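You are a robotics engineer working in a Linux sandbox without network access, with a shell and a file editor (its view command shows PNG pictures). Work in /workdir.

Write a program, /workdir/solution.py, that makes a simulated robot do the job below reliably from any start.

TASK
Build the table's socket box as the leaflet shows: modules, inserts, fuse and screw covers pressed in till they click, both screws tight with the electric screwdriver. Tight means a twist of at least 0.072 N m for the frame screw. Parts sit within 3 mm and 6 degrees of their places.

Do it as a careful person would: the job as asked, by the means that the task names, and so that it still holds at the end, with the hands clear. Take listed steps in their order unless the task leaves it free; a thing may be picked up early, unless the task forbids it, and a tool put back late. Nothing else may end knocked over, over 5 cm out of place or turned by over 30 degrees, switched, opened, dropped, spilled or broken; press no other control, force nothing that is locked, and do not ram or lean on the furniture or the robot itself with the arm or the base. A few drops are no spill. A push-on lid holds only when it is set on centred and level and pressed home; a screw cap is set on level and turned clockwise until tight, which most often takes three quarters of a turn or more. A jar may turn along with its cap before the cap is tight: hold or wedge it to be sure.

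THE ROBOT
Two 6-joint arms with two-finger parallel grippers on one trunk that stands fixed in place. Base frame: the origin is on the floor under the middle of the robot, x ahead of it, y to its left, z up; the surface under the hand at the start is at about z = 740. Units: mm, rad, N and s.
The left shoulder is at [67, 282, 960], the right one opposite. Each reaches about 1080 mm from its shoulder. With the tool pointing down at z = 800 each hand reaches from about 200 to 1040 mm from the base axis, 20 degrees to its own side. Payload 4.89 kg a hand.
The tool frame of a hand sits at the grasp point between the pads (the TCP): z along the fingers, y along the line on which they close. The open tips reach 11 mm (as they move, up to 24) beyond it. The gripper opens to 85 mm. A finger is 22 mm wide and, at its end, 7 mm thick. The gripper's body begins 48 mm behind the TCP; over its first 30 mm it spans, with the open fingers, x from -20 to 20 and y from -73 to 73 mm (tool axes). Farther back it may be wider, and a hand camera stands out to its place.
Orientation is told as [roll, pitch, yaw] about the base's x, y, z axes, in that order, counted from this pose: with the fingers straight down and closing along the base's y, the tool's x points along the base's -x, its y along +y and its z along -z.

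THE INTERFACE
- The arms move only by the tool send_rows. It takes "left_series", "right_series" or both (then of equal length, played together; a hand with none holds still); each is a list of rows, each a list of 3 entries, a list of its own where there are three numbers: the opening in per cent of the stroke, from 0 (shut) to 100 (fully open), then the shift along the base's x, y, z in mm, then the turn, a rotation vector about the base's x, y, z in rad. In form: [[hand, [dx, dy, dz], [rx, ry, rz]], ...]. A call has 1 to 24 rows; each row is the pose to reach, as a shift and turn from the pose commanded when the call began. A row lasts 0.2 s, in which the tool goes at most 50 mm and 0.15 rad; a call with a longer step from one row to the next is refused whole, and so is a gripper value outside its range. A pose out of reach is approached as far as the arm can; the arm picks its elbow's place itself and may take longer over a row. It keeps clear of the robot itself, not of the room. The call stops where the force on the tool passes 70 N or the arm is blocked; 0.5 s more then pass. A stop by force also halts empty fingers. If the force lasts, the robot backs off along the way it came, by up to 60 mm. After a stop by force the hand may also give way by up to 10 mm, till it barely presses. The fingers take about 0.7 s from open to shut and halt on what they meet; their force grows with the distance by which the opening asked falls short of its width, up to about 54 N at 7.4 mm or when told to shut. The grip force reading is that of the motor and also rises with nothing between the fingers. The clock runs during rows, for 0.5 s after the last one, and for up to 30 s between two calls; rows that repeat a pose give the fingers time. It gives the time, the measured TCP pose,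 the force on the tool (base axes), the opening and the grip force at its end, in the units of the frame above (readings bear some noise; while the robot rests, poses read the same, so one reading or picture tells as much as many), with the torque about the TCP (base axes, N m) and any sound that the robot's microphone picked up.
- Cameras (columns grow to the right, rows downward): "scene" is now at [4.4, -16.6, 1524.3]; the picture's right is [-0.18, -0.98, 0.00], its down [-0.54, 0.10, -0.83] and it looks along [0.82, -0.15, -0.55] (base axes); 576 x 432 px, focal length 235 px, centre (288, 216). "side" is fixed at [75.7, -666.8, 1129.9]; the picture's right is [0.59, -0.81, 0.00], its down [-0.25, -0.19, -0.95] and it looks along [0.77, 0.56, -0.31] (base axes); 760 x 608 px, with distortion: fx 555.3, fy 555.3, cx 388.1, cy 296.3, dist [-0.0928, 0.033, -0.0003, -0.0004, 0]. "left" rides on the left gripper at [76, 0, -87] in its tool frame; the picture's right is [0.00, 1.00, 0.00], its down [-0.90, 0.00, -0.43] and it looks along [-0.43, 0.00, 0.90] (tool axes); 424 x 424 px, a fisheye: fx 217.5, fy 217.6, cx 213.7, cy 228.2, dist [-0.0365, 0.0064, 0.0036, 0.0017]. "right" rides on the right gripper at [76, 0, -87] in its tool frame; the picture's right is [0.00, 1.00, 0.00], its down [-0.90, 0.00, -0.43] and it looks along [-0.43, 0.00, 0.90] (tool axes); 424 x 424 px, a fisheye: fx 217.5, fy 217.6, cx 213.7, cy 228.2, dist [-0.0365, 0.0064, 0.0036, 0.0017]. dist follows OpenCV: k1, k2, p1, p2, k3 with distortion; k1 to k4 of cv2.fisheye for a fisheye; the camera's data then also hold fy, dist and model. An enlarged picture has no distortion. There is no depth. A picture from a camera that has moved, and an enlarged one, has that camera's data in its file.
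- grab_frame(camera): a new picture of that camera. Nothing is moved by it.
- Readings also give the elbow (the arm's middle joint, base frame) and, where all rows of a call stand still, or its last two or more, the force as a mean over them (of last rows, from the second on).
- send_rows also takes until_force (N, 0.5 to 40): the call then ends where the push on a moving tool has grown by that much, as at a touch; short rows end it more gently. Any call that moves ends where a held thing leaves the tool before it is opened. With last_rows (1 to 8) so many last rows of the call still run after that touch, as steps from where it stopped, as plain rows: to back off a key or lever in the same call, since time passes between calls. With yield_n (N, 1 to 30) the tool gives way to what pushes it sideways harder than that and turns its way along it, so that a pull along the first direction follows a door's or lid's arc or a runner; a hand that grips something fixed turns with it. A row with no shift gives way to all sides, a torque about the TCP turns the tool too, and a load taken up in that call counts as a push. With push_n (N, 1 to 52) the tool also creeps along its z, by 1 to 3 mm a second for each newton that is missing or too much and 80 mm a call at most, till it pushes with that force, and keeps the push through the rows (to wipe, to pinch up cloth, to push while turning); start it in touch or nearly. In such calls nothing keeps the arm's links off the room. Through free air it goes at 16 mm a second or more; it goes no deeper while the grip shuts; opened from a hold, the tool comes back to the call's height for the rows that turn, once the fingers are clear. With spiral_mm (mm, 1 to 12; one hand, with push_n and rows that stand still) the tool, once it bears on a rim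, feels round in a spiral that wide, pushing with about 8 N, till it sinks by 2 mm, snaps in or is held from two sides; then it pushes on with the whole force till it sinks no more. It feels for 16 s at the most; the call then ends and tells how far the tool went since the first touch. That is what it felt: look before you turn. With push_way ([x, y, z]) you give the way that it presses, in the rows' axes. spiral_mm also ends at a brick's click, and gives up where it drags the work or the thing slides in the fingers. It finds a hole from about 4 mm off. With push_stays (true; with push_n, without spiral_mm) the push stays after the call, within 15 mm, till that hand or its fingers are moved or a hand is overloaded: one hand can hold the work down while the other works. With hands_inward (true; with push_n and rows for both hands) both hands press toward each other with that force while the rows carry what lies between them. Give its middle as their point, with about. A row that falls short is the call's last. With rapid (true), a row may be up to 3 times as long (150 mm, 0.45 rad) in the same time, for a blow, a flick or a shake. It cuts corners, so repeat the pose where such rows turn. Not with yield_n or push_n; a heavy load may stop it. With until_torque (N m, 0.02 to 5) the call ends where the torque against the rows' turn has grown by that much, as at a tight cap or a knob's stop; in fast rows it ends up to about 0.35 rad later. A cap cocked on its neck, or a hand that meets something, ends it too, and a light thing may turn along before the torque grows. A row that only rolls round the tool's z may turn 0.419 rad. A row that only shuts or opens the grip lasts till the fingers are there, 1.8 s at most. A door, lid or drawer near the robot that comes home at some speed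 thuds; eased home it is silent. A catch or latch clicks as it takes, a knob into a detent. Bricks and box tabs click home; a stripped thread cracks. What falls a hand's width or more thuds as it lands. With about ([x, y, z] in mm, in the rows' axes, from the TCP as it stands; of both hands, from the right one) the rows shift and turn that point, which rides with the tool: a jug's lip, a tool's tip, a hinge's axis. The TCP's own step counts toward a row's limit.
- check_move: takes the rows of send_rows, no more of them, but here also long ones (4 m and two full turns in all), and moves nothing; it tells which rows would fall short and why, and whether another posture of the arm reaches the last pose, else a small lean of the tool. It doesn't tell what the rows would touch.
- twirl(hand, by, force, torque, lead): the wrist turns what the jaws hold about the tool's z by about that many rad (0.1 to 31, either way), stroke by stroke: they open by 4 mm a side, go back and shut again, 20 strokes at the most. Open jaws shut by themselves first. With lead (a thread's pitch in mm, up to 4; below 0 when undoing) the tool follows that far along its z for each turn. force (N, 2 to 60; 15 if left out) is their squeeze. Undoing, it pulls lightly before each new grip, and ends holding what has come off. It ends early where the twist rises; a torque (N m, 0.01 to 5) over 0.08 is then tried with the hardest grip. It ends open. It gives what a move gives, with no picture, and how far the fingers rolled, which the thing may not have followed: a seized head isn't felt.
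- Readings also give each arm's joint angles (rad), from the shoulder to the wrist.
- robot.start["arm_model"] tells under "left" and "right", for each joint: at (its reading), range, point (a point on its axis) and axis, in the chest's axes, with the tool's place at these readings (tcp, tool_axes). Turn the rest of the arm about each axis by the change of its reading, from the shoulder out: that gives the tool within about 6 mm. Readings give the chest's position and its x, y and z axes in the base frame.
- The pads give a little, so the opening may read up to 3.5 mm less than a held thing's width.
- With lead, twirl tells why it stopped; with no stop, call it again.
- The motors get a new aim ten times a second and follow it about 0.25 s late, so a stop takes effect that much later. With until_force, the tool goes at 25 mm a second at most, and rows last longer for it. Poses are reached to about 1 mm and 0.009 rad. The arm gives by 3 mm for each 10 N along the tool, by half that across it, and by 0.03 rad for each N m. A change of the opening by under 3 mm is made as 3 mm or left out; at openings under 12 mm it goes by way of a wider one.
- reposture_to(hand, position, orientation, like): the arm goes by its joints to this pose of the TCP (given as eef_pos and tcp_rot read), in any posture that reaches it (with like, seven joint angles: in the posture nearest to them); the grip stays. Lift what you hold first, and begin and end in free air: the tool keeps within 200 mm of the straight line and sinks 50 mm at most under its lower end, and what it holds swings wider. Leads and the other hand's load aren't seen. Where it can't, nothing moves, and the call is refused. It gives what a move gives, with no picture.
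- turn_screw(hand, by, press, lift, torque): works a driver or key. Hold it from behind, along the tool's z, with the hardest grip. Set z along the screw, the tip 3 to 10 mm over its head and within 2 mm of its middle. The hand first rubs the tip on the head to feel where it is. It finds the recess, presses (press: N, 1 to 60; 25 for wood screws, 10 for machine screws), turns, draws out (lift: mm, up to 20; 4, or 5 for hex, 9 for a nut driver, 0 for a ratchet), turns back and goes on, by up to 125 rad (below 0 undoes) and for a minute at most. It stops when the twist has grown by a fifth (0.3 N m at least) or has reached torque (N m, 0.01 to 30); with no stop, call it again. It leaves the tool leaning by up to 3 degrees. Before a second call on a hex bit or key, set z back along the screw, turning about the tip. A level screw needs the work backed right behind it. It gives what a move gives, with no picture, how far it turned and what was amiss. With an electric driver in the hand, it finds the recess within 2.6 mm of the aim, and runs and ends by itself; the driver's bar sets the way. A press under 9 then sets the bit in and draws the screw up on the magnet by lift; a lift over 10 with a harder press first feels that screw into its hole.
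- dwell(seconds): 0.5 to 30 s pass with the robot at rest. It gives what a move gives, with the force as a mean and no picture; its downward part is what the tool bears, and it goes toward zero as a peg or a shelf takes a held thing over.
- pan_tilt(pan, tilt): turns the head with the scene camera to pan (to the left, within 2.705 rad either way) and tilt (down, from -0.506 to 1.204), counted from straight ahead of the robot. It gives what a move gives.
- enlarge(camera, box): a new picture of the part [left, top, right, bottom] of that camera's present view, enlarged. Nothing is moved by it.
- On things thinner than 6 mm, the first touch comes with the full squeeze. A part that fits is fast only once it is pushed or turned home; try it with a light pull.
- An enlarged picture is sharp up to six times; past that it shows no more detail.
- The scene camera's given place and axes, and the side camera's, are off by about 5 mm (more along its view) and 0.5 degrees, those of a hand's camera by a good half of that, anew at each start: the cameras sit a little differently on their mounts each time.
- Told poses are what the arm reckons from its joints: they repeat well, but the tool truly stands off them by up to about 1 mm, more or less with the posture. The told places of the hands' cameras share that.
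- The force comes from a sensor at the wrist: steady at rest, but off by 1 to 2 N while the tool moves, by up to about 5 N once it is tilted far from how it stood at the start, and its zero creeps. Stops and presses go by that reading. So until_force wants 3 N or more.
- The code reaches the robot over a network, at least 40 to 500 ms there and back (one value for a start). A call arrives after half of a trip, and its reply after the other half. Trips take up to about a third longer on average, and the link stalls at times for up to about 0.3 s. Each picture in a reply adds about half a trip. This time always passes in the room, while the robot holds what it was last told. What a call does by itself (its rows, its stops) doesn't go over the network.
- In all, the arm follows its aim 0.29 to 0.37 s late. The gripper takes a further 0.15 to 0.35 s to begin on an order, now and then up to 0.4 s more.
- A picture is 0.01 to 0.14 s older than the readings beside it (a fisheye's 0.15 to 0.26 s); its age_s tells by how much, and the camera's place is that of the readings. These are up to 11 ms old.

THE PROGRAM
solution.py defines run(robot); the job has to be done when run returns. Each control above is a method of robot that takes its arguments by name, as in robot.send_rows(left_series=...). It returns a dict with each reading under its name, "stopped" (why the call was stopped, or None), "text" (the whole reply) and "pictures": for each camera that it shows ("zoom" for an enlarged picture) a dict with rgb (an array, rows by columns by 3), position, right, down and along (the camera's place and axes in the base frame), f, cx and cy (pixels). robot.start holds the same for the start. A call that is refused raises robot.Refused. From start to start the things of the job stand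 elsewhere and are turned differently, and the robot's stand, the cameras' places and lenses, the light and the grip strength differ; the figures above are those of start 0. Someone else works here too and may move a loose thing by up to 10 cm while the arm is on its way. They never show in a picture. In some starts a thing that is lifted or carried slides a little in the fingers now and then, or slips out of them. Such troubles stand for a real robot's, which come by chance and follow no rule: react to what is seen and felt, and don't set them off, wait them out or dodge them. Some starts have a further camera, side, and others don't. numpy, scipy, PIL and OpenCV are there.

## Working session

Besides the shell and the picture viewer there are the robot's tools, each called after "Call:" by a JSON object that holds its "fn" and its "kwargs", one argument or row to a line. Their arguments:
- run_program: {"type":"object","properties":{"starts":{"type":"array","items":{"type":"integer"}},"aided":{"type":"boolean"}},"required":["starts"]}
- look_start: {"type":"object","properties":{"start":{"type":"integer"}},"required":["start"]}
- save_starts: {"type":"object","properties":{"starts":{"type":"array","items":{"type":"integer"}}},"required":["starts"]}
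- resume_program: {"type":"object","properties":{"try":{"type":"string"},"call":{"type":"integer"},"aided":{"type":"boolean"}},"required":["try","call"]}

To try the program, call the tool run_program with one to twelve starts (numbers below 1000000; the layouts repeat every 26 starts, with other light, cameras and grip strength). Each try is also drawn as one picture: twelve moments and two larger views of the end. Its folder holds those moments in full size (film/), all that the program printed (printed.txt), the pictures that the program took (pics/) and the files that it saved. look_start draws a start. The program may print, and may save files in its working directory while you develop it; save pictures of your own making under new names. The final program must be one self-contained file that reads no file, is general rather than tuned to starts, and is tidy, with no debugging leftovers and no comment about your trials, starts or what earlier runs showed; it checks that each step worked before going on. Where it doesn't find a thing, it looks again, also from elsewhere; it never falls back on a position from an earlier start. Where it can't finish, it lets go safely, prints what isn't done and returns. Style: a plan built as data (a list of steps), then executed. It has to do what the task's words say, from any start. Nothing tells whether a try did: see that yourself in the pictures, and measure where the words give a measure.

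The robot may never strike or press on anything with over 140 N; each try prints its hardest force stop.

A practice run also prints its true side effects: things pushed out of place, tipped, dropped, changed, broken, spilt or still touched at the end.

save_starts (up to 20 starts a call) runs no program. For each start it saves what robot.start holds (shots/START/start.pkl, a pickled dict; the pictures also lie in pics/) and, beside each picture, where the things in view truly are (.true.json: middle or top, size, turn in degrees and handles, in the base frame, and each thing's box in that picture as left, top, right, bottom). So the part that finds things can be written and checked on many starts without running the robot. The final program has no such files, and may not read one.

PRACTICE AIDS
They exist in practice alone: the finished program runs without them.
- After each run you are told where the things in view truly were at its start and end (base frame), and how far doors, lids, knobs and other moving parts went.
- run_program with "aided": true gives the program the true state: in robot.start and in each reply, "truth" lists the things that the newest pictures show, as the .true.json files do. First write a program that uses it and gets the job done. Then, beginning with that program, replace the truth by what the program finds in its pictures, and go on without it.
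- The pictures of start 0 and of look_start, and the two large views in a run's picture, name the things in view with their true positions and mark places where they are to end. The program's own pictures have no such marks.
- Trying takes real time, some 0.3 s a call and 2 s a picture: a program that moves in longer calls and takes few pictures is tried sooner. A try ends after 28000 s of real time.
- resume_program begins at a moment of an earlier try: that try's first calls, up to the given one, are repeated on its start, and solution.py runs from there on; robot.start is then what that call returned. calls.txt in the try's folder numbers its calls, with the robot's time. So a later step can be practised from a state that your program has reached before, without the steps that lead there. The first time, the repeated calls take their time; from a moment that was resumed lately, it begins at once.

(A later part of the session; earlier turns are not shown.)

```bash
cd /workdir && cat src/40_vision.py
```

```text
# ----------------------------------------------------------------------------
# Vision: laying shapes over pictures
# ----------------------------------------------------------------------------

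def sample(image, pixels):
    """The image's values at these pixels, which have the form (rows, columns, 2)."""
    return cv2.remap(image, np.float32(pixels), None, cv2.INTER_LINEAR, borderMode=cv2.BORDER_REPLICATE)


# Each colour's range of log brightness, and how far its tint (the logs of red and of blue over green) may lie from
# its track, which leads from glare to deep shade. All in a light that gives the table its usual green and the brightness 1.
TABLE_GREEN = np.array([0.86, 1.0, 0.87])
COLOURS = {
    "table": (-0.9, 0.4, 0.07, [(-0.15, -0.14)]),
    "aluminium": (-0.8, 2.0, 0.08, [(-0.03, 0.0)]),
    "white": (-0.15, 2.0, 0.08, [(-0.01, -0.03)]),
    "grey": (-0.9, 0.15, 0.08, [(-0.03, 0.01)]),
    "black": (-4.0, 0.0, 0.13, [(0.0, 0.01)]),
    "hole": (-5.0, -0.45, 0.5, [(0.0, -0.1)]),
    "steel": (-3.0, 2.0, 0.14, [(-0.08, -0.07)]),
    "beige": (-0.6, 0.7, 0.1, [(0.08, -0.22)]),
    "wood": (-1.1, 0.5, 0.14, [(0.2, -0.42)]),
    "teal": (-1.5, 0.5, 0.15, [(-0.47, 0.0), (-1.7, 0.0)]),
    "green": (-1.9, 0.4, 0.15, [(-0.38, -0.3), (-0.9, -0.66), (-1.6, -1.0)]),
    "blue": (-1.8, 0.5, 0.17, [(-0.2, 0.33), (-0.5, 0.58), (-1.4, 0.85)]),
    "purple": (-1.9, 0.4, 0.17, [(0.11, 0.25), (0.35, 0.68), (0.8, 1.28)]),
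    "yellow": (-1.4, 0.6, 0.17, [(0.07, -0.58), (0.17, -2.0)]),
    "orange": (-1.6, 0.6, 0.2, [(0.35, -0.42), (0.57, -0.6), (0.72, -1.5)]),
    "red": (-1.7, 0.6, 0.2, [(0.55, -0.04), (1.8, -0.18)]),
    "label": (-2.0, 1.0, 0.4, [(0.07, -0.77), (0.26, -2.8)]),
}


def off_track(tints, track):
    """How far each tint lies from the line through the track's points."""
    track = np.float32(track)
    least = np.linalg.norm(tints - track[0], axis=-1)
    for start, way in zip(track, np.diff(track, axis=0)):
        share = np.clip((tints - start) @ way / (way @ way), 0, 1)
        least = np.minimum(least, np.linalg.norm(tints - start - share[..., None] * way, axis=-1))
    return least


def table_colour(rgb, expected):
    """The colour of the table in this picture: that of the pixels with about the expected tint."""
    pixels = cv2.blur(rgb, (3, 3))[::4, ::4].reshape(-1, 3) + 3.0
    tint = np.log(pixels / expected)
    alike = np.linalg.norm(tint - tint.mean(1, keepdims=True), axis=1) < 0.06
    return np.median(pixels[alike], 0) if alike.mean() > 0.1 else expected


def colour_map(picture, name):
    """How well each pixel has this colour, from 0 to 1."""
    if name.startswith("not "):
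        return 1 - colour_map(picture, name[4:])
    cache = picture.cache
    if name == "edge" and name not in cache:
        smooth = cv2.GaussianBlur(np.float32(picture.rgb), (0, 0), 1.8)
        span = np.linalg.norm(cv2.morphologyEx(smooth, cv2.MORPH_GRADIENT, np.ones((9, 9))), axis=2)
        cache[name] = np.clip(span / (smooth.mean(2) + 40) / 0.15 - 0.45, 0, 1)
    if "tint" not in cache:
        even = (cv2.GaussianBlur(np.float32(picture.rgb), (0, 0), 0.8) + 3) * np.float32(
            TABLE_GREEN / table_colour(picture.rgb, picture.table))
        cache["tint"], cache["light"] = np.log(even[..., ::2] / even[..., 1:2]), np.log(even.mean(2))
    if name not in cache:
        (darkest, lightest, tolerance, track), light = COLOURS[name], cache["light"]
        match = np.clip(2 - 1.5 * off_track(cache["tint"], track) / tolerance, 0, 1)
        match *= np.clip(0.5 + 5 * np.minimum(light - darkest, lightest - light), 0, 1)
        if name == "steel":             # it mirrors the table, and shows by its glints and shades
            patchy = np.abs(light - cv2.medianBlur(light, 5)) + np.abs(light - cv2.blur(light, (11, 11)))
            match *= np.clip(cv2.blur(patchy, (3, 3)) / 0.06 - 0.5, 0, 1)
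        cache[name] = np.float16(match)
    return cache[name]


def hand_boxes(opening):
    """The gripper as boxes in the tool frame, for what it hides."""
    half, tip, boxes = opening / 2, tip_length(opening), Boxes.between((-38, -42, -130), (32, 42, -62))
    boxes += Boxes.between((-20, -30, -70), (20, 30, -48))
    for sign in (-1, 1):
        boxes += Boxes.between((-11, sign * (half + 0.3), tip - 38), (11, sign * (half + 7.5), tip - 1))
        boxes += Boxes.between((-8, sign * (half + 7), tip - 38), (8, sign * (half + 13.5), tip - 4))
        boxes += Boxes.between((-19, sign * (half - 1), tip - 56), (19, sign * (half + 30), tip - 38))
        boxes += Boxes.between((-19, sign * (half * 0.4 + 2), -70), (19, sign * (half + 40), tip - 56))
    return boxes


class View:
    """A picture together with what stands in the way in it."""

    def __init__(self, picture, others=Boxes()):
        self.picture = picture
        self.blockers = (others + hand_boxes(picture.opening).moved(picture.tool)).grown(0.5)

    def _shown(self, shape, place, local, normals):
        """Which of these surface points of the placed shape are in sight."""
        points, eye = apply(place, local), self.picture.eye
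        shown = self.picture.inside(self.picture.project(points))
        blockers = self.blockers.near(np.vstack([points[shown], eye]), 0)
        shown[shown] = ~(shape.boxes.grown(-0.2).hide((local + 0.4 * normals)[shown], point_of(inverse(place), eye))
                         | blockers.hide(points[shown], eye))
        return shown

    def outline(self, shape, place):
        """The shape's visible edges: their points, their normals in the picture, their weights."""
        centres, ways, first, second, radius, clear = np.split(shape.edges, (3, 6, 9, 12, 13), 1)
        sight = unit(point_of(inverse(place), self.picture.eye) - centres)
        a, b = (first * sight).sum(1, keepdims=True), (second * sight).sum(1, keepdims=True)
        crease = (a > 0) & (b > 0)
        normals = unit(np.where(crease, first + second, first * abs(b) + second * abs(a)))
        weights = np.where(crease, clear * (np.minimum(a, b) > 0.12), 1.0 * ((a > 0) | (b > 0)))[:, 0]
        keep = (weights > 0.05) & (np.abs((ways * sight).sum(1)) < 0.95)
        local = centres + radius * normals
        keep[keep] = self._shown(shape, place, local[keep], (normals * (1 + radius))[keep])
        points = apply(place, local[keep])
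        along = unit(self.picture.project(points + ways[keep] @ place[:3, :3].T) - self.picture.project(points))
        return points, along[:, ::-1] * (1, -1), weights[keep]

    def spots(self, shape, place):
        """The shape's visible spots of colour."""
        local, normals = shape.spots[:, :3], shape.spots[:, 3:]
        keep = (unit(point_of(inverse(place), self.picture.eye) - local) * normals).sum(1) > 0.3
        keep[keep] = self._shown(shape, place, local[keep], normals[keep])
        return apply(place, local[keep]), shape.colours[keep]

    def tells(self, shape, place):
        """For each of the shape's visible tells, how well it has its colour."""
        eye = point_of(inverse(place), self.picture.eye)
        return [look_up(colour_map(self.picture, colour)[None], 0, self.picture.project(point_of(place, point)))
                for point, normal, colour in shape.tells
                if unit(eye - point) @ normal > 0.25 and self._shown(shape, place, point[None], normal[None])[0]]

    def edge_offsets(self, pixels, across, reach):
        """How far along `across` the nearest good edge lies from each pixel, and how clear it is."""
        if "smooth" not in self.picture.cache:
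            self.picture.cache["smooth"] = cv2.GaussianBlur(np.float32(self.picture.rgb), (0, 0), 0.7)
        offsets = np.arange(-math.ceil(reach) - 2, math.ceil(reach) + 2.1, 0.5)
        lines = pixels[:, None] + offsets[:, None] * across[:, None]
        along = (across[:, ::-1] * (1, -1))[:, None]
        profile = sum(sample(self.picture.cache["smooth"], lines + k * along) for k in (-2, 0, 2)) / 3
        slope = np.linalg.norm(profile[:, 4:] - profile[:, :-4], axis=2)
        contrast = slope / (profile[:, 2:-2].mean(2) + 40)
        offsets = offsets[2:-2]
        peak = np.zeros(slope.shape, bool)
        peak[:, 1:-1] = (slope[:, 1:-1] >= slope[:, :-2]) & (slope[:, 1:-1] > slope[:, 2:])
        clarity = peak * contrast ** 2 / (contrast ** 2 + 0.09 ** 2)
        best = (clarity * contrast ** 0.3 * np.exp(-(offsets / reach) ** 2))[:, 1:-1].argmax(1) + 1
        rows = np.arange(len(pixels))
        before, top, after = (slope[rows, best + k] for k in (-1, 0, 1))
        fraction = np.clip(0.5 * (after - before) / np.maximum(2 * top - before - after, 1e-6), -1, 1)
        return offsets[best] + 0.5 * fraction, clarity[rows, best]


def firmness(axis, slide, spin, lift, lean):
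    """Weights for a thing that lies against a plane: it may slide and spin in it, but hardly leave it."""
    normal = np.outer(axis, axis)
    weights = np.zeros((6, 6))
    weights[:3, :3] = normal / lift ** 2 + (np.eye(3) - normal) / slide ** 2
    weights[3:, 3:] = normal / spin ** 2 + (np.eye(3) - normal) / lean ** 2
    return weights


def fit(sights, guess, prior, reaches=(6, 4, 3, 2, 2), expected=None):
    """Moves a shape from the guess till its edges lie on those of the pictures.

    sights: pairs of a view and the shape that it shows. Gives the pose and the share of the
    edges that were found.
    """
    place, support, pivot = guess, 0.0, None
    expected = guess if expected is None else expected
    for reach in reaches:
        outlines = [(view, *view.outline(shape, place)) for view, shape in sights]
        outlines = [outline for outline in outlines if len(outline[1]) > 5]
        if not outlines:
            return guess, 0.0
        if pivot is None:
            pivot = point_of(inverse(place), np.vstack([outline[1] for outline in outlines]).mean(0))
        middle, rows = point_of(place, pivot), []
        for view, points, across, weights in outlines:
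            picture = view.picture
            pixels = picture.project(points)
            offsets, clarity = view.edge_offsets(pixels, across, reach)
            slopes = np.stack([((picture.project(points + 0.01 * e) - pixels) * across).sum(1) / 0.01
                               for e in (X, Y, Z)], 1)
            noise = math.hypot(0.4, 0.05 * picture.scale(middle))
            rows.append(np.column_stack([slopes, np.cross(points - middle, slopes), offsets]) / noise)
            rows[-1] = np.column_stack([rows[-1], weights, clarity])
        rows = np.vstack(rows)
        jacobian, offsets, weights, clarity = rows[:, :6], rows[:, 6], rows[:, 7], rows[:, 8]
        astray = np.concatenate([point_of(expected, pivot) - middle,
                                 turn_vector(expected[:3, :3] @ place[:3, :3].T)])
        twist = np.zeros(6)
        for width in (2.0 * reach, 1.2 * reach, 0.7 * reach, 0.7 * reach):
            trust = weights * clarity / (1 + ((offsets - jacobian @ twist) / width) ** 2) ** 2
            weighted = jacobian.T * trust * min(1, 60 / weights.sum())
            twist = np.linalg.solve(weighted @ jacobian + prior, weighted @ offsets + prior @ astray)
        place = twisted(place, twist, middle)
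        support = np.average(clarity / (1 + ((offsets - jacobian @ twist) / 3) ** 4), weights=weights)
    return place, support


def edge_maps(picture, spread):
    """For eight directions, how clear an edge runs within `spread` pixels of each pixel."""
    if ("edges", spread) not in picture.cache:
        smooth = cv2.GaussianBlur(np.float32(picture.rgb), (0, 0), 0.8)
        slopes = np.stack([cv2.Sobel(smooth, -1, *order) / 4 for order in ((1, 0), (0, 1))], -1)
        energy = (slopes ** 2).sum(-1)
        main = np.take_along_axis(slopes, energy.argmax(2)[..., None, None], 2)[:, :, 0]
        contrast = energy.sum(2) / (smooth.mean(2) + 40) ** 2
        angle, maps = np.arctan2(main[..., 1], main[..., 0]), []
        for k in range(8):
            clarity = contrast / (contrast + 0.14 ** 2) * np.cos(angle - np.float32(k * math.pi / 8)) ** 6
            clarity = cv2.dilate(clarity, np.ones((spread // 2 * 2 + 1,) * 2))
            maps.append(cv2.GaussianBlur(clarity, (0, 0), 0.3 + 0.35 * spread))
        picture.cache["edges", spread] = np.float16(maps)
    return picture.cache["edges", spread]


def look_up(maps, layers, pixels):
    columns, rows = np.moveaxis(np.rint(pixels).astype(int), -1, 0)
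    return maps[layers, rows.clip(0, maps.shape[1] - 1), columns.clip(0, maps.shape[2] - 1)].astype(np.float32)


def search(sights, places, shifts, step):
    """Tries every one of the places with every shift, and gives the pose that matches best."""
    best, most = places[0], -1.0
    for place in places:
        edges, colours = [np.zeros((len(shifts), 0))], [np.zeros((len(shifts), 0))]
        for view, shape in sights:
            picture = view.picture
            points, across, weights = view.outline(shape, place)
            if len(points) > 5:
                few = np.flatnonzero(weights > 0.5)[::len(points) // 150 + 1]
                layers = np.rint(np.arctan2(across[few, 1], across[few, 0]) * 8 / math.pi).astype(int) % 8
                spread = min((1, 2, 4, 8), key=lambda n: abs(n - step * picture.scale(points.mean(0))))
                pixels = picture.project(points[few] + shifts[:, None])
                edges.append(look_up(edge_maps(picture, spread), layers, pixels))
            points, names = view.spots(shape, place)
            for name in set(names):
                pixels = picture.project(points[names == name][::len(points) // 80 + 1] + shifts[:, None])
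                colours.append(look_up(colour_map(picture, name)[None], 0, pixels))
        scores = sum(found.sum(1) / (found.shape[1] + 2) for found in map(np.hstack, (edges, colours)))
        if scores.max() > most:
            best, most = shifted(place, shifts[scores.argmax()]), scores.max()
    return best


def grid(axes, reach, step):
    """Shifts along these axes, up to `reach` either way."""
    steps = np.linspace(-reach, reach, 2 * math.ceil(reach / step) + 1)
    return np.array(list(itertools.product(steps, repeat=len(axes)))) @ np.array(axes)


def colour_share(sights, place, only=None):
    """The share of the shape's visible spots (or of those of one colour) that look as they should."""
    found = [np.zeros(0)]
    for view, shape in sights:
        points, names = view.spots(shape, place)
        for name in set(names) & {only} if only else set(names):
            pixels = view.picture.project(points[names == name])
            found.append(look_up(colour_map(view.picture, name)[None], 0, pixels))
    found = np.concatenate(found)
    return found.sum() / (len(found) + 0.5)


def locate(shape, guess, views, reach, swing, axis=Z, lift=1.0, lean=0.005):
    """Finds a shape that may be `reach` mm and `swing` rad from the guess, square to the axis.

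    Gives its pose, and a score from 0 to 1 for how well the pictures bear it out.
    """
    sights = [(view, shape) for view in views]
    points = np.vstack([view.outline(shape, guess)[0] for view in views] + [np.zeros((0, 3))])
    if len(points) < 10:
        return guess, 0.0
    middle = points.mean(0)
    size = np.linalg.norm(np.cross(points - middle, axis), axis=1).mean() * 1.3
    finest = 1.5 / max(view.picture.scale(middle) for view in views)
    first = unit(np.cross(axis, guess[:3, np.abs(axis @ guess[:3, :3]).argmin()]))
    place, step = guess, max(reach / 8, finest, size * swing / 40)
    while True:
        angles = grid([[1]], min(swing, math.pi), 1.5 * step / size)
        places = [twisted(place, np.concatenate([np.zeros(3), angle * axis]), middle) for angle in angles]
        place = search(sights, places, grid([first, np.cross(axis, first)], reach, step), step)
        if step < 2.5 * finest:
            break
        reach, swing, step = 1.5 * step, min(swing, 2 * step / size), max(step / 3, finest)
    place, support = fit(sights, place, firmness(axis, 3.0, 3.0 / size, min(lift, shape.size / 80), min(lean, 0.6 / shape.size)))
    glare = 0.4 if finest < 0.5 else 0.0        # from close by, glare may wash out a thing's colour
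    return place, math.sqrt(support * max(colour_share(sights, place), glare))


def recognise(kind, shape, guesses, views, reach, before, trust=0.0):
    """Tells which way round a thing lies, near one of the guesses; the first counts `trust` more.

    Gives its pose, its score, and how sure that way is: by its lead over the next best, and by its tells.
    Of ways that look the same, the one that is nearest to its pose `before` is taken.
    """
    def apart(a, b):
        return min(gap(twin, b)[1] for twin in a @ alike)

    laden = len(shape.edges) > len(kind.shape.edges)
    ways, alike = [], kind.alike()[:1 if laden else None]
    for guess in guesses:
        found, _ = locate(shape, guess, views, reach, kind.swing(guess))
        for quarter in range(4):
            place = twisted(found, quarter * math.pi / 2 * np.eye(6)[5], point_of(found, shape.middle))
            if all(apart(place, other) > 0.3 for *_, other in ways):
                place, _ = locate(shape, place, views, 2, 0.02)
                fits = [(view, *locate(shape, place, [view], 1.5, 0.01)) for view in views]
                score = np.mean([score for _, _, score in fits if score] or 0)
                tells = [match - 0.5 for view, seen, _ in fits for match in view.tells(kind.shape, seen)]
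                weight = 20 * score + 7 * sum(tells) / (len(tells) + 2) - 0.2 * apart(place, before)
                ways.append((weight + trust * (guess is guesses[0]), score, 10 * np.mean(tells or 1), place))
    ways.sort(key=lambda way: -way[0])
    if DEBUG: print([(round(w, 1), round(s, 2), round(math.degrees(apart(p, DEBUG[0])))) for w, s, _, p in ways[:4]])  # dev
    weight, score, telling, place = ways[0]
    twins = place @ alike[:None if kind.symmetry else 1]
    return min(twins, key=lambda twin: gap(twin, before)[1]), score, min(weight - (ways + [(0,)])[1][0], telling)


def locate_held(shape, guess, views):
    """Finds a shape between the fingers, where it may have slid or swung; gives its pose and support.

    The pictures tell little along their line of sight, so slides across it, down and out of the hand are tried first.
    """
    def merit(found):
        place, support = found
        return (support + 0.6 * colour_share(sights, place) + 0.25 * np.mean(views[-1].tells(shape, place) or 0.7)
                - 0.035 * np.linalg.norm((place - guess)[:3, 3] * (1, 1, 0.6)) - 0.5 * gap(place, guess)[1])

    sights, picture = [(view, shape) for view in views], views[-1].picture
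    closing, sight, slack = picture.tool[:3, 1], picture.place[:3, 2], max(1, gap(picture.tool, guess)[0] / 40)
    snug = firmness(closing, 0.1, 0.001, 0.1, 0.001) / slack ** 2
    fits = [fit(sights, guess, snug)]
    if fits[0][1] < 0.78 or gap(fits[0][0], guess)[0] > 1:
        for way, least, most in ((unit(np.cross(closing, sight)), -7, 7), (-Z, 1, 12), (picture.tool[:3, 2], 1, 12)):
            fits.append(fit(sights, search(sights, [guess], np.arange(least, most, 0.3)[:, None] * way, 0.3), snug))
    if max(support for _, support in fits) < 0.7:
        swung, _ = locate(shape, guess, views, 9, min(0.35, 25 / shape.size), closing, 0.1, 0.001)
        fits.append(fit(sights, shifted(swung, (guess - swung)[:3, 3] @ sight * sight * (shape.size < 40)), snug))
    return max(fits, key=merit)


def locate_in(pictures, others, shape, guess, swing):
    """Locates a shape in those of the pictures that show most of it."""
    views = [View(picture, others) for picture in pictures]
    shown = np.array([len(view.outline(shape, guess)[0]) for view in views])
    order = [k for k in np.argsort(-shown)[:2 if shape.size < 150 else 6] if shown[k] > 0.3 * shown.max()]
    return locate(shape, guess, [views[k] for k in order], min(4 + shape.size / 9, 16), swing)


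class TopView:
    """The table as seen from above, put together from several pictures."""
    CELL = 2.0
    ORIGIN, CELLS = np.array([480.0, -760.0]), (380, 760)

    def __init__(self, pictures, known):
        self.pictures, self.known = pictures, known
        self.clear = [self._clear(picture) for picture in pictures]
        self.bare = self.colour("table", TABLE) > 0.5
        _, patches = cv2.connectedComponents(cv2.morphologyEx(np.uint8(self.bare), cv2.MORPH_OPEN, np.ones((11, 11))))
        largest = np.bincount(patches.ravel(), patches.ravel() > 0).argmax()
        self.on_table = cv2.fillConvexPoly(np.zeros(self.CELLS, np.uint8),
                                           cv2.convexHull(cv2.findNonZero(np.uint8(patches == largest))), 1)

    def inland(self, points):
        """How far these points lie from the table's edge."""
        depth = cv2.distanceTransform(np.pad(self.on_table[1:-1, 1:-1], 1), cv2.DIST_L2, 3) * self.CELL
        return look_up(depth[None], 0, ((points[..., :2] - self.ORIGIN) / self.CELL)[..., ::-1])

    def _clear(self, picture):
        """The pixels that show neither the hand nor a thing that is known already."""
        clear = np.ones(picture.rgb.shape[:2], np.float32)
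        for corners in (self.known.grown(2) + hand_boxes(picture.opening).moved(picture.tool)).corners():
            if ((corners - picture.eye) @ picture.place[:3, 2]).min() > 5:
                cv2.fillConvexPoly(clear, cv2.convexHull(np.int32(picture.project(corners))), 0)
        return clear

    def colour(self, name, level):
        """For each cell, how well it has this colour in the pictures that show it."""
        to_base = np.array([[0, self.CELL, self.ORIGIN[0]], [self.CELL, 0, self.ORIGIN[1]], [0, 0, level]])
        total = np.zeros(self.CELLS + (2,), np.float32)
        for picture, clear in zip(self.pictures, self.clear):
            lens = np.array([[picture.f, 0, picture.centre[0]], [0, picture.f, picture.centre[1]], Z])
            warp = lens @ picture.place[:3, :3].T @ (to_base - np.outer(picture.eye, Z))
            layers = cv2.GaussianBlur(np.dstack([colour_map(picture, name) * clear, clear]), (0, 0),
                                      0.4 * self.CELL * picture.f / (picture.eye[2] - level))
            ahead = warp[2, 0] * np.arange(self.CELLS[1]) + warp[2, 1] * np.arange(self.CELLS[0])[:, None]
            total += (ahead + warp[2, 2] > 0)[..., None] * cv2.warpPerspective(
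                layers, warp, self.CELLS[::-1], flags=cv2.INTER_LINEAR | cv2.WARP_INVERSE_MAP)
        return total[..., 0] / np.maximum(total[..., 1], 0.5)

    def candidates(self, kind, shape, rest, count):
        """The poses at which the table shows a patch of the shape's main colour and its form, and how well."""
        points, normals, height = shape.spots[:, :3], shape.spots[:, 3:], kind.height(rest)
        shown = (normals @ rest[2] > 0.3) & ~shape.boxes.grown(-0.2).hide(points + 0.4 * normals, 1e5 * rest[2])
        name = Counter(shape.colours[shown]).most_common(1)[0][0]
        spots = points[shown & (shape.colours == name)] @ rest.T
        colour = self.colour(name, TABLE + height + spots[:, 2].mean())
        size, moat = np.linalg.norm(spots[:, :2], axis=1).max(), 2 + 2 * shape.spacing + 0.3 * height
        half = math.ceil((size + moat + 8) / self.CELL)
        best, headings = np.zeros(self.CELLS, np.float32), np.zeros(self.CELLS)
        for angle in np.arange(0, math.tau, min(8 / size, 0.5)):
            inner = np.zeros((2 * half + 1,) * 2, np.float32)
            np.add.at(inner, tuple(np.int32(np.rint((spots @ turn(angle * Z).T)[:, :2] / self.CELL) + half).T), 1)
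            away = cv2.distanceTransform(np.uint8(inner == 0), cv2.DIST_L2, 3) * self.CELL
            outer = (away > moat) & (away < moat + 8)
            match = cv2.filter2D(colour, -1, inner / inner.sum() - 0.7 * outer / outer.sum(),
                                 borderType=cv2.BORDER_CONSTANT)
            headings[match > best] = angle
            best = np.maximum(best, match)
        if height < 6:      # what is so low has bare table all round it
            ring = cv2.circle(np.zeros((17, 17), np.float32), (8, 8), 8, 1)
            best *= cv2.filter2D(np.float32(self.bare), -1, ring / ring.sum())
        best *= cv2.erode(self.on_table, np.ones((5, 25)), borderValue=0) | (size > 100)
        for _ in range(count):
            cell = np.unravel_index(best.argmax(), best.shape)
            if best[cell] < 0.15:
                return
            spot = [*(self.ORIGIN + self.CELL * np.array(cell)), TABLE + height]
            yield pose(spot, turn(headings[cell] * Z) @ rest), best[cell]
            cv2.circle(best, (int(cell[1]), int(cell[0])), int(min(size, 30) / self.CELL + 4), 0, -1)

    def find(self, kind, shape, rests):
        """The best match for this shape in the pictures: its pose and its score."""
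        best, most = (None, 0.0), 0.0
        for found, match in self.candidates(kind, shape, kind.rests[0], 3):
            for guess in kind.laid(found, rests) if match > most else ():
                place, score = locate_in(self.pictures, self.known, shape, guess, kind.swing(guess))
                if score * match > most and score > kind.seen:
                    best, most = (place, score), score * match
        return best


def calibrate(arm):
    """Finds where the hand's camera truly sits, by the open fingers in its picture."""
    picture = arm.photo(point_of(arm.tool, (0, 0, 0)), 62)
    mount = picture.place = inverse(picture.tool) @ picture.place
    view = View(picture)
    view.blockers = Boxes()
    sights = [(view, finger_shape())]
    fingers = search(sights, [pose()], grid([X, Y, Z], 10, 0.9), 0.9)
    fingers, support = fit(sights, fingers, firmness(Z, 3, 0.004, 3, 0.004), expected=pose())
    if support > 0.8:
        arm.camera_fix = inverse(arm.mount) @ inverse(fingers) @ mount
    return support > 0.8
```

```bash
cd /workdir && cat dev/t61.py dev/t34.py; cat src/60_grasp.py
```

```text
__name__='x'
exec(open('/workdir/dev/t34.py').read())
E=[]
for f in sorted(glob.glob('runs/05[89]_start*/trace.txt'))[int(sys.argv[1])::2]:
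    run=f.split('/')[1]
    for m in re.finditer(r'#(\d+) confirm housing (\S+)',open(f).read()):
        v,s,g,p,l=rp(run,int(m.group(1)))
        pts=v.outline(s,p)[0]; mid=pts.mean(0); los=unit(mid-v.picture.eye); size=np.linalg.norm(np.cross(pts-mid,Z),axis=1).mean()*1.3
        loc=point_of(inverse(p),mid); out=[]
        for lift in (1,2):
          for d in (0,-2.5,2.5):
            q,sup=fit([(v,s)],shifted(p,d*los),firmness(Z,3,3/size,lift,0.6/s.size),expected=pose([*p[:2,3],g[2,3]],p[:3,:3]))
            out.append((lift,d,sup,point_of(q,loc)))
        E.append((run,int(m.group(1)),float(m.group(2)),loc,p,g,los,out))
pickle.dump(E,open(f'/tmp/hs{sys.argv[1]}.pkl','wb'))
exec(open('/workdir/dev/lib.py').read())
import re
def rp(run,n):
    d=pickle.load(open(f'runs/{run}/d{n:03d}.pkl','rb'))
    v=View(Picture(**d['picture'])); v.blockers=Boxes(*d['blockers']); s=Shape(1); s.edges,s.spots,s.colours,s.boxes=d['edges'].astype(float),d['spots'].astype(float),d['colours'],Boxes(*d['boxes'])
    return v,s,d['guess'],d['place'],d['label']
if __name__=='__main__':
    ims=[]
    for run,n in [('047_start2',45),('047_start3',36),('047_start3',63),('047_start3',108),('047_start11',28),('047_start11',86),('047_start10',65),('047_start10',44)]:
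        v,s,g,p,l=rp(run,n)
        im=draw(v,s,g,k=2,col=(255,0,0),gamma=0.75); im=draw(v,s,p,im,k=2)
        c=np.int32(v.picture.project(g[:3,3])*2); r=200
        im=cv2.copyMakeBorder(im,r,r,r,r,0)[c[1]:c[1]+2*r,c[0]:c[0]+2*r]
        ims.append(im)
    sheet(ims,4,rot=True)


# ----------------------------------------------------------------------------
# Choosing grasps. A part that can't be taken straight to its place is set down
# on the way, turned over or within the other arm's reach, and is taken anew
# ----------------------------------------------------------------------------

SPARE = 8.0         # how much wider than a part the fingers open to take it or to let it go
FALL = 6.0          # how high over the table a part may be let go, where the fingers can't bring it lower
REGRASP_COST, FITTING_CARE = 1.2, 2.0


@dataclass
class Grasps:
    """Many grasps of one part: the tool's poses in the part's frame, the widths, and how poor each is."""
    tools: np.ndarray
    widths: np.ndarray
    costs: np.ndarray

    def __getitem__(self, which):
        return Grasps(self.tools[which], self.widths[which], self.costs[which])


@lru_cache(None)
def grasp_balls(width):
    return np.vstack([hand_balls(width + SPARE), hand_balls(width)[:28]])


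def clear_of(shape, rows):
    """Those grasps, each a row of tool pose, width and cost, in which the open hand stays clear of the shape."""
    grasps = Grasps(*map(np.array, zip(*rows)))
    room = [(shape.boxes.distance(apply(tool, balls[:, :3])) - balls[:, 3]).min()
            for tool, balls in zip(grasps.tools, (hand_balls(width + SPARE) for width in grasps.widths))]
    return grasps[np.array(room) > 1.5]


@lru_cache(None)
def grasps_of(kind):
    """All grasps of a part. A long one that is held near an end is best held with the camera over that end."""
    rows = []
    for hold in kind.holds:
        face = np.array(list(itertools.product(*(np.arange(a, b + 0.5) for a, b in zip(hold.low, hold.high)))))
        middle, square = face.mean(0), np.cross(hold.closing, X if hold.closing[1] else Y)
        for sign, angle in itertools.product((1, -1), np.radians(np.arange(0, 360, 15))):
            axes = tool_axes(sign * hold.closing, turn(angle * hold.closing) @ square)
            across, _, along = ((face - middle) @ axes).T
            tips = along.min() + np.arange(3, 36, 0.5)
            for aside in (0, -3.5, 3.5, -7, 7):
                beyond = np.hypot(np.maximum(np.abs(across - aside) - 7, 0), np.maximum(along - tips[:, None] + 4, 0))
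                shares = (beyond < 3.6).sum(1) / hold.area
                for share in (share for share in (0.65, 0.82, 1.0) if share <= shares.max()):
                    reach = tips[np.argmax(shares >= share)] - tip_length(hold.width)
                    rows.append((pose(middle + axes @ (aside, 0, reach), axes), hold.width,
                                 hold.cost + 2 * (1 - share) ** 2 + 0.01 * abs(aside) + (axes[0, 0] * middle[0] < -20)))
    return clear_of(kind.shape, rows)


def pinches_of(thing):
    """Rough grasps of a part as it lies: from any side, the fingers shut on whatever sticks out at its middle."""
    shape, rows = thing.kind.shape, []
    for axes in thing.place[:3, :3].T @ leanings():
        across = (shape.boxes.corners() - shape.middle) @ axes[:, 1]
        width, middle = min(2 * math.ceil(np.ptp(across) / 2), STROKE - SPARE), (across.min() + across.max()) / 2
        rows += [(pose(shape.middle + axes @ (aside, middle, depth - tip_length(width)), axes), width,
                  0.02 * width + 0.05 * abs(aside) + 1.5 / depth) for aside in (0, -4, 4, -8, 8) for depth in (2, 5, 9)]
    return clear_of(shape, rows)


def pose_costs(side, tools, balls, boxes, care=1.0):
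    """How awkward each tool pose is: leaning, far off, near other things; infinite if it won't do."""
    costs, lean = np.full(tools.shape[:-2], np.inf), np.arccos(-tools[..., 2, 2].clip(-1, 1))
    fair = (lean < 1.1) & (np.abs(tools[..., 2, 1]) < 0.2)
    fair[fair] = Posture(side, shifted(tools[fair], 35 * Z)).ok
    room = clearance(side, tools[fair], balls, boxes.grown(1.0))
    posture = Posture(side, shifted(tools[fair], 35 * Z))
    limits = np.maximum(posture.stretch - MAX_STRETCH + 10, 0) / 5 + np.maximum(np.abs(posture.roll) - MAX_ROLL + 0.15, 0) * 12
    glance = np.maximum(0.75 - tools[fair][:, 2, :3] @ (0.6, 0, -0.8), 0)
    costs[fair] = np.where(room > 0.4, care * (0.5 * lean[fair] ** 2 + 2 * glance ** 2) + 0.6 / (room.clip(0, 15) + 1)
                           + 0.3 * (np.maximum(posture.stretch - 770, 0) / 38) ** 2 + limits
                           + 0.02 * np.abs(posture.roll) + 2 * np.abs(tools[fair][:, 2, 1]), np.inf)
    return costs


def grasp_costs(side, places, grasps, boxes, care=1.0):
    """The cost of each grasp (last index) on a part at each of the places."""
    costs = np.empty(places.shape[:-2] + grasps.widths.shape)
    for width in np.unique(grasps.widths):
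        which = grasps.widths == width
        tools = places[..., None, :, :] @ grasps.tools[which]
        costs[..., which] = pose_costs(side, tools, grasp_balls(width), boxes, care)
    return costs


@dataclass
class Move:
    """One arm takes a part from the source to the target, which is its goal or a stop on the way."""
    side: str
    grasp: Grasps
    source: np.ndarray
    target: np.ndarray
    arrives: bool
    cost: float
    rough: bool = False     # whether the part may turn in the fingers as they shut


def laid_along(thing, rests, yaws):
    """The axes of the thing in these ways of lying, turned by these angles from its heading."""
    way = thing.place[:3, int(abs(thing.place[2, 0]) > 0.7)]
    return [turn((math.atan2(way[1], way[0]) + yaw) * Z) @ rest for rest in rests for yaw in yaws]


def free_places(top, kind, ways, boxes):
    """Where a thing can lie on the table with these axes, and how much room it has there."""
    cells = np.stack(np.meshgrid(*map(np.arange, top.CELLS), indexing="ij"), -1)
    ground = np.dstack([top.ORIGIN + top.CELL * cells, np.full(top.CELLS, TABLE + 5)])
    room = np.minimum(boxes.distance(ground), top.inland(ground))
    spots = ground[55:240:8, 160:600:8].reshape(-1, 3)
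    places = np.array([pose(spots + (kind.height(axes) - 5) * Z, axes) for axes in ways])
    corners = kind.shape.boxes.corners().reshape(-1, 3)
    bulk = Boxes.between(corners.min(0), corners.max(0)).points(24)
    under = (apply(places, bulk)[..., :2] - top.ORIGIN) / top.CELL
    return places, look_up(room[None], 0, under[..., ::-1]).min(-1)


def better_rests(thing):
    """The ways in which the thing may be set down, so that it is no farther from upright than now."""
    rests = thing.kind.rests[:3]
    return [rest for rest in rests if rest is rests[0] or rest[2, 2] > max(thing.place[2, 2] - 0.8, -0.5)]


def stretch_for(thing, places):
    """How far an arm has to stretch for the farthest part of the thing, at each of these places."""
    points = np.abs(apply(places, thing.kind.shape.boxes.points(40))[..., :2])
    return np.linalg.norm(points - np.abs(ARM_BASE[:2]), axis=-1).max(-1, initial=0)


def remoteness(thing, places):
    """The cost of leaving the thing at each of these places: the farther out, the fewer grasps get at it."""
    return np.maximum(stretch_for(thing, places) - 850, 0) / 60


def stops_on_the_way(bench, thing, *other_rests):
    """Poses in which the part may be set down: the roomiest in each square of the table."""
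    ways = laid_along(thing, [*better_rests(thing), *other_rests], np.arange(12) * math.tau / 12)
    places, room = free_places(bench.top, thing.kind, ways, bench.boxes(thing))
    squares = (places[0, :, :2, 3] // (90, 110)) @ (100, 1)
    stops = []
    for square, (turned, free) in itertools.product(set(squares), zip(places, room)):
        free = np.where(squares == square, free, 0)
        stops += [turned[free.argmax()]] if free.max() > 12 else []
    return np.reshape(stops, (-1, 4, 4))


def nearest_stop(bench, arm, rank=0):
    """Where the arm can set down what it holds with the least effort; with a rank, the place that comes after so many."""
    thing = arm.held
    stops = (stops_on_the_way(bench, thing)[:, None] @ thing.kind.alike()).reshape(-1, 4, 4)
    tools = stops @ inverse(thing.seat)
    costs = (pose_costs(arm.side, shifted(tools, 3 * Z), grasp_balls(round(arm.opening)), bench.boxes(thing))
             + np.linalg.norm(tools[:, :3, 3] - arm.tool[:3, 3], axis=1) / 1000 + remoteness(thing, stops))
    for _ in range(rank if costs.size else 0):
        costs += 2 * (np.linalg.norm((stops - stops[costs.argmin()])[:, :2, 3], axis=1) < 90)
    if not np.isfinite(costs.min(initial=np.inf)):
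        raise Trouble(f"there is no place to set the {thing.name} down")
    return stops[costs.argmin()]


def best_of_each(costs, grasps):
    """The best grasp from each of the best directions."""
    order = [k for k in np.argsort(costs) if np.isfinite(costs[k])]
    _, first = np.unique(grasps.tools[order, :3, :3].round(2).reshape(-1, 9) + 0.0, axis=0, return_index=True)
    return np.array(order, int)[np.sort(first)[:14]]


def repeats(thing, tools):
    """The cost of going for the thing once more in a way that has been tried."""
    return sum(0.6 * (np.abs(tools - tool)[..., :3, :].max(-2) < (0.2, 0.2, 0.2, 40)).all(-1) for tool in thing.tried)


def plan_move(bench, thing, goal, fall=0.0, halt=False):
    """The first of the moves that bring the thing to its goal, or None.

    At a stop on the way, the thing may be let go `fall` mm over the table. With `halt`, it must make a stop.
    """
    kind, boxes, grasps = thing.kind, bench.boxes(thing), grasps_of(thing.kind)
    sources, goals = thing.place @ thing.alike(), goal @ thing.alike()
    taking = np.array([grasp_costs(side, sources, grasps, boxes) + grasps.costs for side in SIDES])
    taking += repeats(thing, sources[:, None] @ grasps.tools)
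    giving = np.array([grasp_costs(side, goals, grasps, boxes, FITTING_CARE) + grasps.costs for side in SIDES])
    direct = giving.min(1)
    onward = direct.copy()      # for each arm and grasp, the cost from having the part in hand to the end
    if halt or (taking.min(1) + direct).min() > REGRASP_COST + 0.5:
        stops, lifts = stops_on_the_way(bench, thing), sorted({0, fall})
        bare = np.array([[pose([700, -400, TABLE + kind.height(rest) + lift], turn(yaw * Z) @ rest) for yaw in (0, 1.6, 3.1, 4.7)]
                         for rest in better_rests(thing) for lift in lifts])
        stages = [taking.min((0, 1)), *(grasp_costs("right", bare, grasps, Boxes()).min(1) + grasps.costs), direct.min(0)]
        few = np.unique(np.concatenate([best_of_each(a + b, grasps) for a, b in itertools.combinations(stages, 2)]))
        costs = np.array([[grasp_costs(side, shifted(stops, lift * Z), grasps[few], boxes.grown(2)) + grasps.costs[few]
                           for side in SIDES] for lift in lifts])
        stops, resuming, halting = shifted(stops, fall * Z), costs[0], costs[-1]
        detour = sum(np.linalg.norm(stops[:, :3, 3] - end[:3, 3], axis=1) for end in (thing.place, goal)) / 3000
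        for _ in range(3 if halting.size else 0):
            from_stop = (resuming + onward[:, None, few]).min((0, 2)) + detour + REGRASP_COST
            by_stop = halting + from_stop[:, None]
            onward[:, few] = np.minimum(direct[:, few], by_stop.min(1))
        if halt and halting.size:
            onward[:], onward[:, few] = np.inf, by_stop.min(1)
    total = taking.min(1) + onward
    if not np.isfinite(total.min()):
        return None
    arm, k = np.unravel_index(total.argmin(), total.shape)
    arrives = onward[arm, k] == direct[arm, k]
    target = goals[giving[arm, :, k].argmin()] if arrives else stops[by_stop[arm, :, few.searchsorted(k)].argmin()]
    return Move(list(SIDES)[arm], grasps[k], sources[taking[arm, :, k].argmin()], target, arrives, total.min())


def plan_tow(bench, thing):
    """A move that takes a small thing out into the open in a rough pinch, or None."""
    if thing.kind.shape.size > 100 or thing.base:
        return None
    pinches, boxes, moves = pinches_of(thing), bench.boxes(thing), []
    stops = shifted(stops_on_the_way(bench, thing, thing.place[:3, :3]), FALL * Z)
    leaving = (remoteness(thing, stops) + 2 - boxes.distance(stops[:, :3, 3]) / 35 - 0.4 * stops[:, 2, :3] @ thing.kind.rests[0][2]
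               + np.linalg.norm(stops[:, :3, 3] - thing.place[:3, 3], axis=1) / 1000)
    for side in SIDES:
        taking = grasp_costs(side, thing.place, pinches, boxes) + pinches.costs + repeats(thing, thing.place @ pinches.tools)
        few = best_of_each(taking, pinches)
        costs = taking[few] + grasp_costs(side, stops, pinches[few], boxes.grown(5)) + leaving[:, None]
        if np.isfinite(costs.min(initial=np.inf)):
            stop, k = np.unravel_index(costs.argmin(), costs.shape)
            moves.append(Move(side, pinches[few[k]], thing.place, stops[stop], False, costs.min(), rough=True))
    return min(moves, key=lambda move: move.cost, default=None)
```

```bash
cd /workdir && ls runs | tail -30; grep -v '^      ' runs/059_start42/trace.txt | sed -n '/^ck 631/,$p' | grep -v 'draw\|take:' | head -90
```

```text
052_start25
053_start24
054_start22
055_start14
056_start17
057_start18
058_start26
058_start28
058_start30
058_start33
058_start35
058_start36
058_start37
058_start38
058_start44
058_start45
058_start48
058_start50
059_start27
059_start29
059_start31
059_start32
059_start34
059_start39
059_start40
059_start41
059_start42
059_start43
059_start46
059_start47
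ck 631 16 put in the screw 2
  #117 inspect screw 2 0.53 lead 0.4 [ 2.5  1.  -0.1] 
  #118 round screw 2 0.61 lead 3.5 [2.7 0.2 0.2] 
screw 2: r w9 -9>-9 c3.9 via [ 718. -440.] z0
  #122 confirm screw 2 0.54 [-1.2  1.4  0.1]
  #123 held 0.44 [-3.4 -0.  -1.6] 0.0 
  set down True 0.8
  #124 inspect screw 2 0.56 lead 1.8 [-1.6  0.6 -0. ] 
  #125 round screw 2 0.56 lead 2.5 [-1.3 -0.  -0. ] 
screw 2: r w9 51>-30 c2.0
  #129 confirm screw 2 0.60 [-0.1  0.4 -0.1]
  #130 held 0.66 [ 0.2 -0.1  0.7] -0.0 
  #131 confirm housing 0.62 [-1.5 -0.2 -0.9]
  base 0.57 [-0.1  0.1  0. ]
  line up [-4.03 -0.25  1.39] 0.016
  #132 held 0.71 [-0.1  0.  -0. ] -0.0 
  #133 confirm housing 0.56 [-2.8 -0.8  0.5]
  base 0.64 [ 0.2 -0.   0.1]
  line up [-1.82 -1.47  0.97] 0.008
  #134 held 0.71 [-0.  0.  0.] -0.0 
  #135 confirm housing 0.58 [-0.1 -0.1  0.4]
  base 0.67 [-0.2 -0.   0. ]
  line up [-0.83 -0.52  0.12] 0.005
  in: touched True sunk 2.1 of 6.0 force [-0.  1.  1.] 
ck 702 17 tighten the screw 1
driver: r w42 -15>-15 c0.5
  #136 confirm driver 0.90 [ 0.5  0.9 -0.5]
  bit height 3.4
  #137 head housing 0.76 [-13.2   1.6  -0. ]
  #138 head driver 0.79 [-4.2 -1.3 -0. ] [ -2.   0. -13.]
  tighten nudge [0. 0.] at [-2.3 -0.7] depth 1.9 height -0.1 heard: click [-2.5  0.  10.1]
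ck 729 18 tighten the screw 2
  bit height -0.7
  #139 head housing 0.80 [-13.    2.5   0. ]
  #140 head driver 0.86 [ 1.1 -1.  -0. ] [ -4.   1. -11.]
  tighten nudge [0. 0.] at [-1.  -2.3] depth 7.9 height -0.9  [-0.5 -0.5 -1.2]
  tighten nudge [4. 1.] at [5.3 1.7] depth 7.9 height -0.9  [-0.2  0.7 -0.8]
  tighten nudge [-1.  3.] at [-0.4  0.2] depth 12.4 height -5.4  [ 1.2 -1.7 -1.6]
  tighten nudge [-6.  1.] at [-5.7  0.4] depth 7.9 height -0.9  [-0.2  0.2 -1.1]
  tighten nudge [ 4.5 -4. ] at [ 4.8 -2.3] depth 7.8 height -0.8  [-0.1  0.5 -1. ]
  tighten nudge [-2.   5.5] at [-2.3  4.7] depth 7.9 height -0.9  [-0.6  0.6 -0.7]
  tighten nudge [-6.5 -5. ] at [-6.3 -3.5] depth 7.8 height -0.8  [ 0.1  0.2 -0.6]
  tighten nudge [3. 7.] at [3.3 6.6] depth 7.9 height -0.9  [-0.5  0.9 -0.4]
  tighten nudge [10.  -0.5] at [10.1 -1. ] depth 7.8 height -0.8  [-0.2  0.2 -0.4]
  tighten nudge [ 1.5 -7.5] at [ 1.4 -7.7] depth 7.8 height -0.8  [-0.3  0.4 -0.7]
  tighten nudge [-8.5  4.5] at [-8.9  5. ] depth 7.9 height -0.9  [-0.1  0.  -1. ]
  tighten nudge [9. 5.] at [8.8 3.6] depth 7.9 height -0.9  [ 0.7  0.2 -1.1]
  tighten nudge [ 8.5 -7. ] at [ 8.2 -6.5] depth 7.8 height -0.8  [-0.3  0.2 -0.2]
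  tighten nudge [-4. -8.] at [-5.  -7.2] depth 7.9 height -0.9  [-0.7  0.1 -1.2]
  bit height -1.5
  #141 head stand 0.87 [-11.5   1.1  -0. ]
  #142 head driver 0.65 [ 1.5 -1.2 -0. ] [-5.  2. 11.]
  in: touched True sunk 64.6 of 67.3 force [-0. -0. -0.] 
driver: r w42 15>15 c0.6
  #143 confirm driver 0.93 [ 3.7  0.8 -0.3]
  bit height 1.1
  #144 head housing 0.79 [-13.8   0.9   0. ]
  #145 head driver 0.84 [-3.3 -2.9  0. ] [-18.   5.   2.]
  tighten nudge [0. 0.] at [-0.6 -0.9] depth 8.2 height -1.2  [-0.5  0.4 -1.1]
  tighten nudge [5.  0.5] at [5.7 1.1] depth 8.0 height -1.0  [-0.2  0.2 -0.8]
  tighten nudge [-6.   0.5] at [-6.2  0.2] depth 8.1 height -1.1  [ 0.   0.6 -0.2]
  tighten nudge [0.5 4.5] at [0.8 5. ] depth 8.1 height -1.1  [-0.9 -0.6 -0.2]
  tighten nudge [ 4.  -4.5] at [ 4.  -5.1] depth 7.9 height -0.9  [-0.3  0.2  0.2]
  tighten nudge [-4.  -5.5] at [-3.5 -5.1] depth 7.9 height -0.9  [ 0.  -0.2 -0.2]
  tighten nudge [-5.   4.5] at [-5.3  3.7] depth 7.8 height -0.8  [ 0.2 -0.4 -0.2]
  tighten nudge [ 0.  -0.5] at [ 1. -1.] depth 12.9 height -5.9  [-0.7 -1.1 -1.1]
  tighten nudge [ 9.  -2.5] at [ 9.5 -2.2] depth 7.9 height -0.9  [-0.6  0.5 -0.4]
  tighten nudge [-9.  -4.5] at [-9.  -4.1] depth 8.0 height -1.0  [-0.3 -0.5 -0.2]
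  tighten nudge [7.  6.5] at [6.6 6.2] depth 8.0 height -1.0  [ 0.   0.2 -0.9]
  tighten nudge [0.5 4.5] at [1.  4.1] depth 8.1 height -1.1  [-0.4 -0.3 -0.8]
  tighten nudge [6. 1.] at [6.  0.6] depth 8.1 height -1.1  [-0.1  0.   0. ]
  tighten nudge [-3.5  9. ] at [-3.7  9.1] depth 7.2 height -0.4  [-0.6  0.   8.4]
  bit height -0.6
  #146 head stand 0.87 [-12.9   0.5  -0. ]
  #147 head driver 0.69 [2.4 2.5 0. ] [-8.  3. 10.]
  in: touched True sunk 64.5 of 67.2 force [-1.  0. -0.] 
driver: r w42 30>30 c0.9
  #148 confirm driver 0.93 [ 5.7  1.5 -0. ]
  bit height 0.6
  #149 head housing 0.79 [-13.    0.6   0. ]
  #150 head driver 0.84 [-3.8 -2.6  0. ] [-17.   5.   4.]
  tighten nudge [0. 0.] at [ 1.9 -0. ] depth 12.8 height -5.8  [ 0.7 -0.2  0.3]
  tighten nudge [-4.  0.] at [-4.3 -1.5] depth 7.8 height -0.8  [-1.2  0.2  0.2]
  tighten nudge [-2.5  4. ] at [-2.8  4. ] depth 7.7 height -0.7  [-0.7  0.2  0.5]
  tighten nudge [ 7.5 -0.5] at [ 8.6 -0.1] depth 7.8 height -0.8  [-0.1 -0.2  0.4]
  tighten nudge [ 0.5 -5.5] at [-0.3 -6.4] depth 7.8 height -0.8  [-0.4 -0.5  0.9]
  tighten nudge [4.5 4.5] at [4.4 4.1] depth 7.6 height -0.6  [-0.5  0.2  0.8]
  tighten nudge [-8.5  1.5] at [-7.9  2.6] depth 7.6 height -0.6  [-0.4  0.   0.7]
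  tighten nudge [ 5.5 -4.5] at [ 5.3 -5.5] depth 7.5 height -0.5  [-0.8 -0.1  0.6]
  tighten nudge [ 1.5 -0.5] at [ 1.1 -1.4] depth 13.1 height -6.1  [-0.7 -0.3 -0.2]
```

```bash
cd /workdir && cat dev/t60.py; python3 dev/t60.py screw '05[89]' | head -80; python3 dev/t60.py driver '05[89]' | head -60
```

```text
import re,glob,sys
name=sys.argv[1]; runs=sys.argv[2]
for f in sorted(glob.glob(f'/workdir/runs/{runs}_start*/trace.txt')):
    cur=None; out=[]
    for l in open(f):
        if l.startswith('      '): continue
        m=re.match(r'(\S.*?): ([lr]) w(\d+) (-?\d+)>(-?\d+)',l)
        if m: cur=m.group(1); lean=m.group(5)
        if cur and cur.startswith(name):
            m=re.match(r'  in: touched (\w+) sunk (\S+) of (\S+)',l)
            if m: out.append(f"| L{lean} {m.group(1)[0]}{m.group(2)}/{m.group(3)}"+('*' if 'snap' in l else ''))
            m=re.match(r'  push (\d): sunk (\S+)',l)
            if m: out.append(('s' if 'sank' in l or 'spiral' in l or 'felt' in l else 'p')+m.group(2)+('*' if 'snap' in l else ''))
            m=re.match(r'  press .*first (\S+), at (\S+) N (\S+)',l)
            if m: out.append(f"[{m.group(1)}>{m.group(3)}"+('*' if 'snap' in l else '')+']')
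    if out: print(f.split('/')[3][2:].replace('start',''),' '.join(out))
8_26 | L-30 F6.2/6.1 | L-30 F5.5/5.4
8_28 | L-30 F5.6/5.7 | L-30 F5.4/5.6
8_30 | L-30 F6.6/6.1 | L-30 F5.3/5.1
8_33 | L-30 F5.5/5.7 | L-30 F5.0/5.3
8_35 | L-30 F6.1/6.4 | L-30 F5.1/5.6
8_36 | L-30 F4.5/5.0 | L-30 F6.3/5.3
8_37 | L-30 F6.1/6.5 | L-30 F5.2/5.7
8_38 | L-30 F5.9/5.6 | L-30 F6.7/5.8
8_44 | L-30 F5.8/5.5 | L-30 F6.0/6.3
8_45 | L-30 F5.2/5.2 | L-30 F6.4/5.7
8_48 | L-30 F6.4/6.4 | L-30 F5.3/5.4
8_50 | L-30 F6.5/6.6 | L-30 F6.6/6.3
9_27 | L-30 F5.6/6.0 | L-30 F4.9/4.7
9_29 | L-30 F7.5/7.2 | L-30 F5.7/5.5
9_31 | L-30 F5.1/4.7 | L-30 F5.7/5.7
9_32 | L-30 F5.0/4.8 | L-30 F4.8/4.9
9_34 | L-30 F7.0/6.9 | L-30 F5.8/5.9
9_39 | L-30 F4.4/4.6 | L-30 F4.9/5.4
9_41 | L-30 F6.0/5.4 | L-30 F6.4/6.5
9_42 | L-30 F5.8/5.5 | L-30 T2.1/6.0
9_43 | L-30 F6.9/6.6 | L-30 F5.6/5.9
9_46 | L-30 F6.8/6.7 | L-30 F6.1/5.9
9_47 | L-30 F5.7/5.5 | L-30 F6.0/5.2
8_26 | L-30 T64.3/67.4
8_28 | L-15 T64.5/67.5
8_30 | L45 T64.6/67.1
8_33 | L-30 T64.2/67.5
8_35 | L45 T64.5/67.1
8_36 | L-30 T64.4/67.4
8_37 | L45 T6.0/67.5 p16.9 p30.6 p43.0 p58.7
8_38 | L45 T64.8/67.4
8_44 | L45 T64.7/67.2
8_45 | L-30 T64.5/67.1
8_48 | L45 T6.2/67.5 p12.1 p20.3 p31.7 p40.2 p48.4 p58.2 p64.6
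8_50 | L-45 T64.4/67.4
9_27 | L-45 T64.3/67.5
9_29 | L-45 T6.6/67.1 p18.9 p40.9 p62.5
9_31 | L-30 T2.0/67.3 p10.7 p19.2 p30.8 p41.2 p50.7 p63.8
9_32 | L30 T64.7/67.4
9_34 | L-30 T0.2/67.3 p0.1 p0.1 | L-30 T0.3/67.4 p0.2 p0.4 | L-30 T0.6/67.3 p0.5 p0.5 | L-30 T0.5/67.2 p0.5 p0.3 | L-30 T0.4/67.4 p0.2 p0.3 | L-30 T0.5/67.1 p0.4 p0.3 | L-30 T0.4/67.4 p0.4 p0.4 | L-30 T0.2/67.2 p0.0 s64.0
9_39 | L-45 T64.5/67.3
9_41 | L45 T64.3/67.2
9_42 | L-15 T64.6/67.3 | L15 T64.5/67.2 | L30 T64.3/67.4 | L-15 T64.4/67.1
9_43 | L-45 T64.6/67.4
9_46 | L30 T64.7/67.3
9_47 | L45 T10.3/67.3 p13.7 p19.5 p25.6 p31.9 p38.4 p45.0 p51.2 p57.9 p64.4
```

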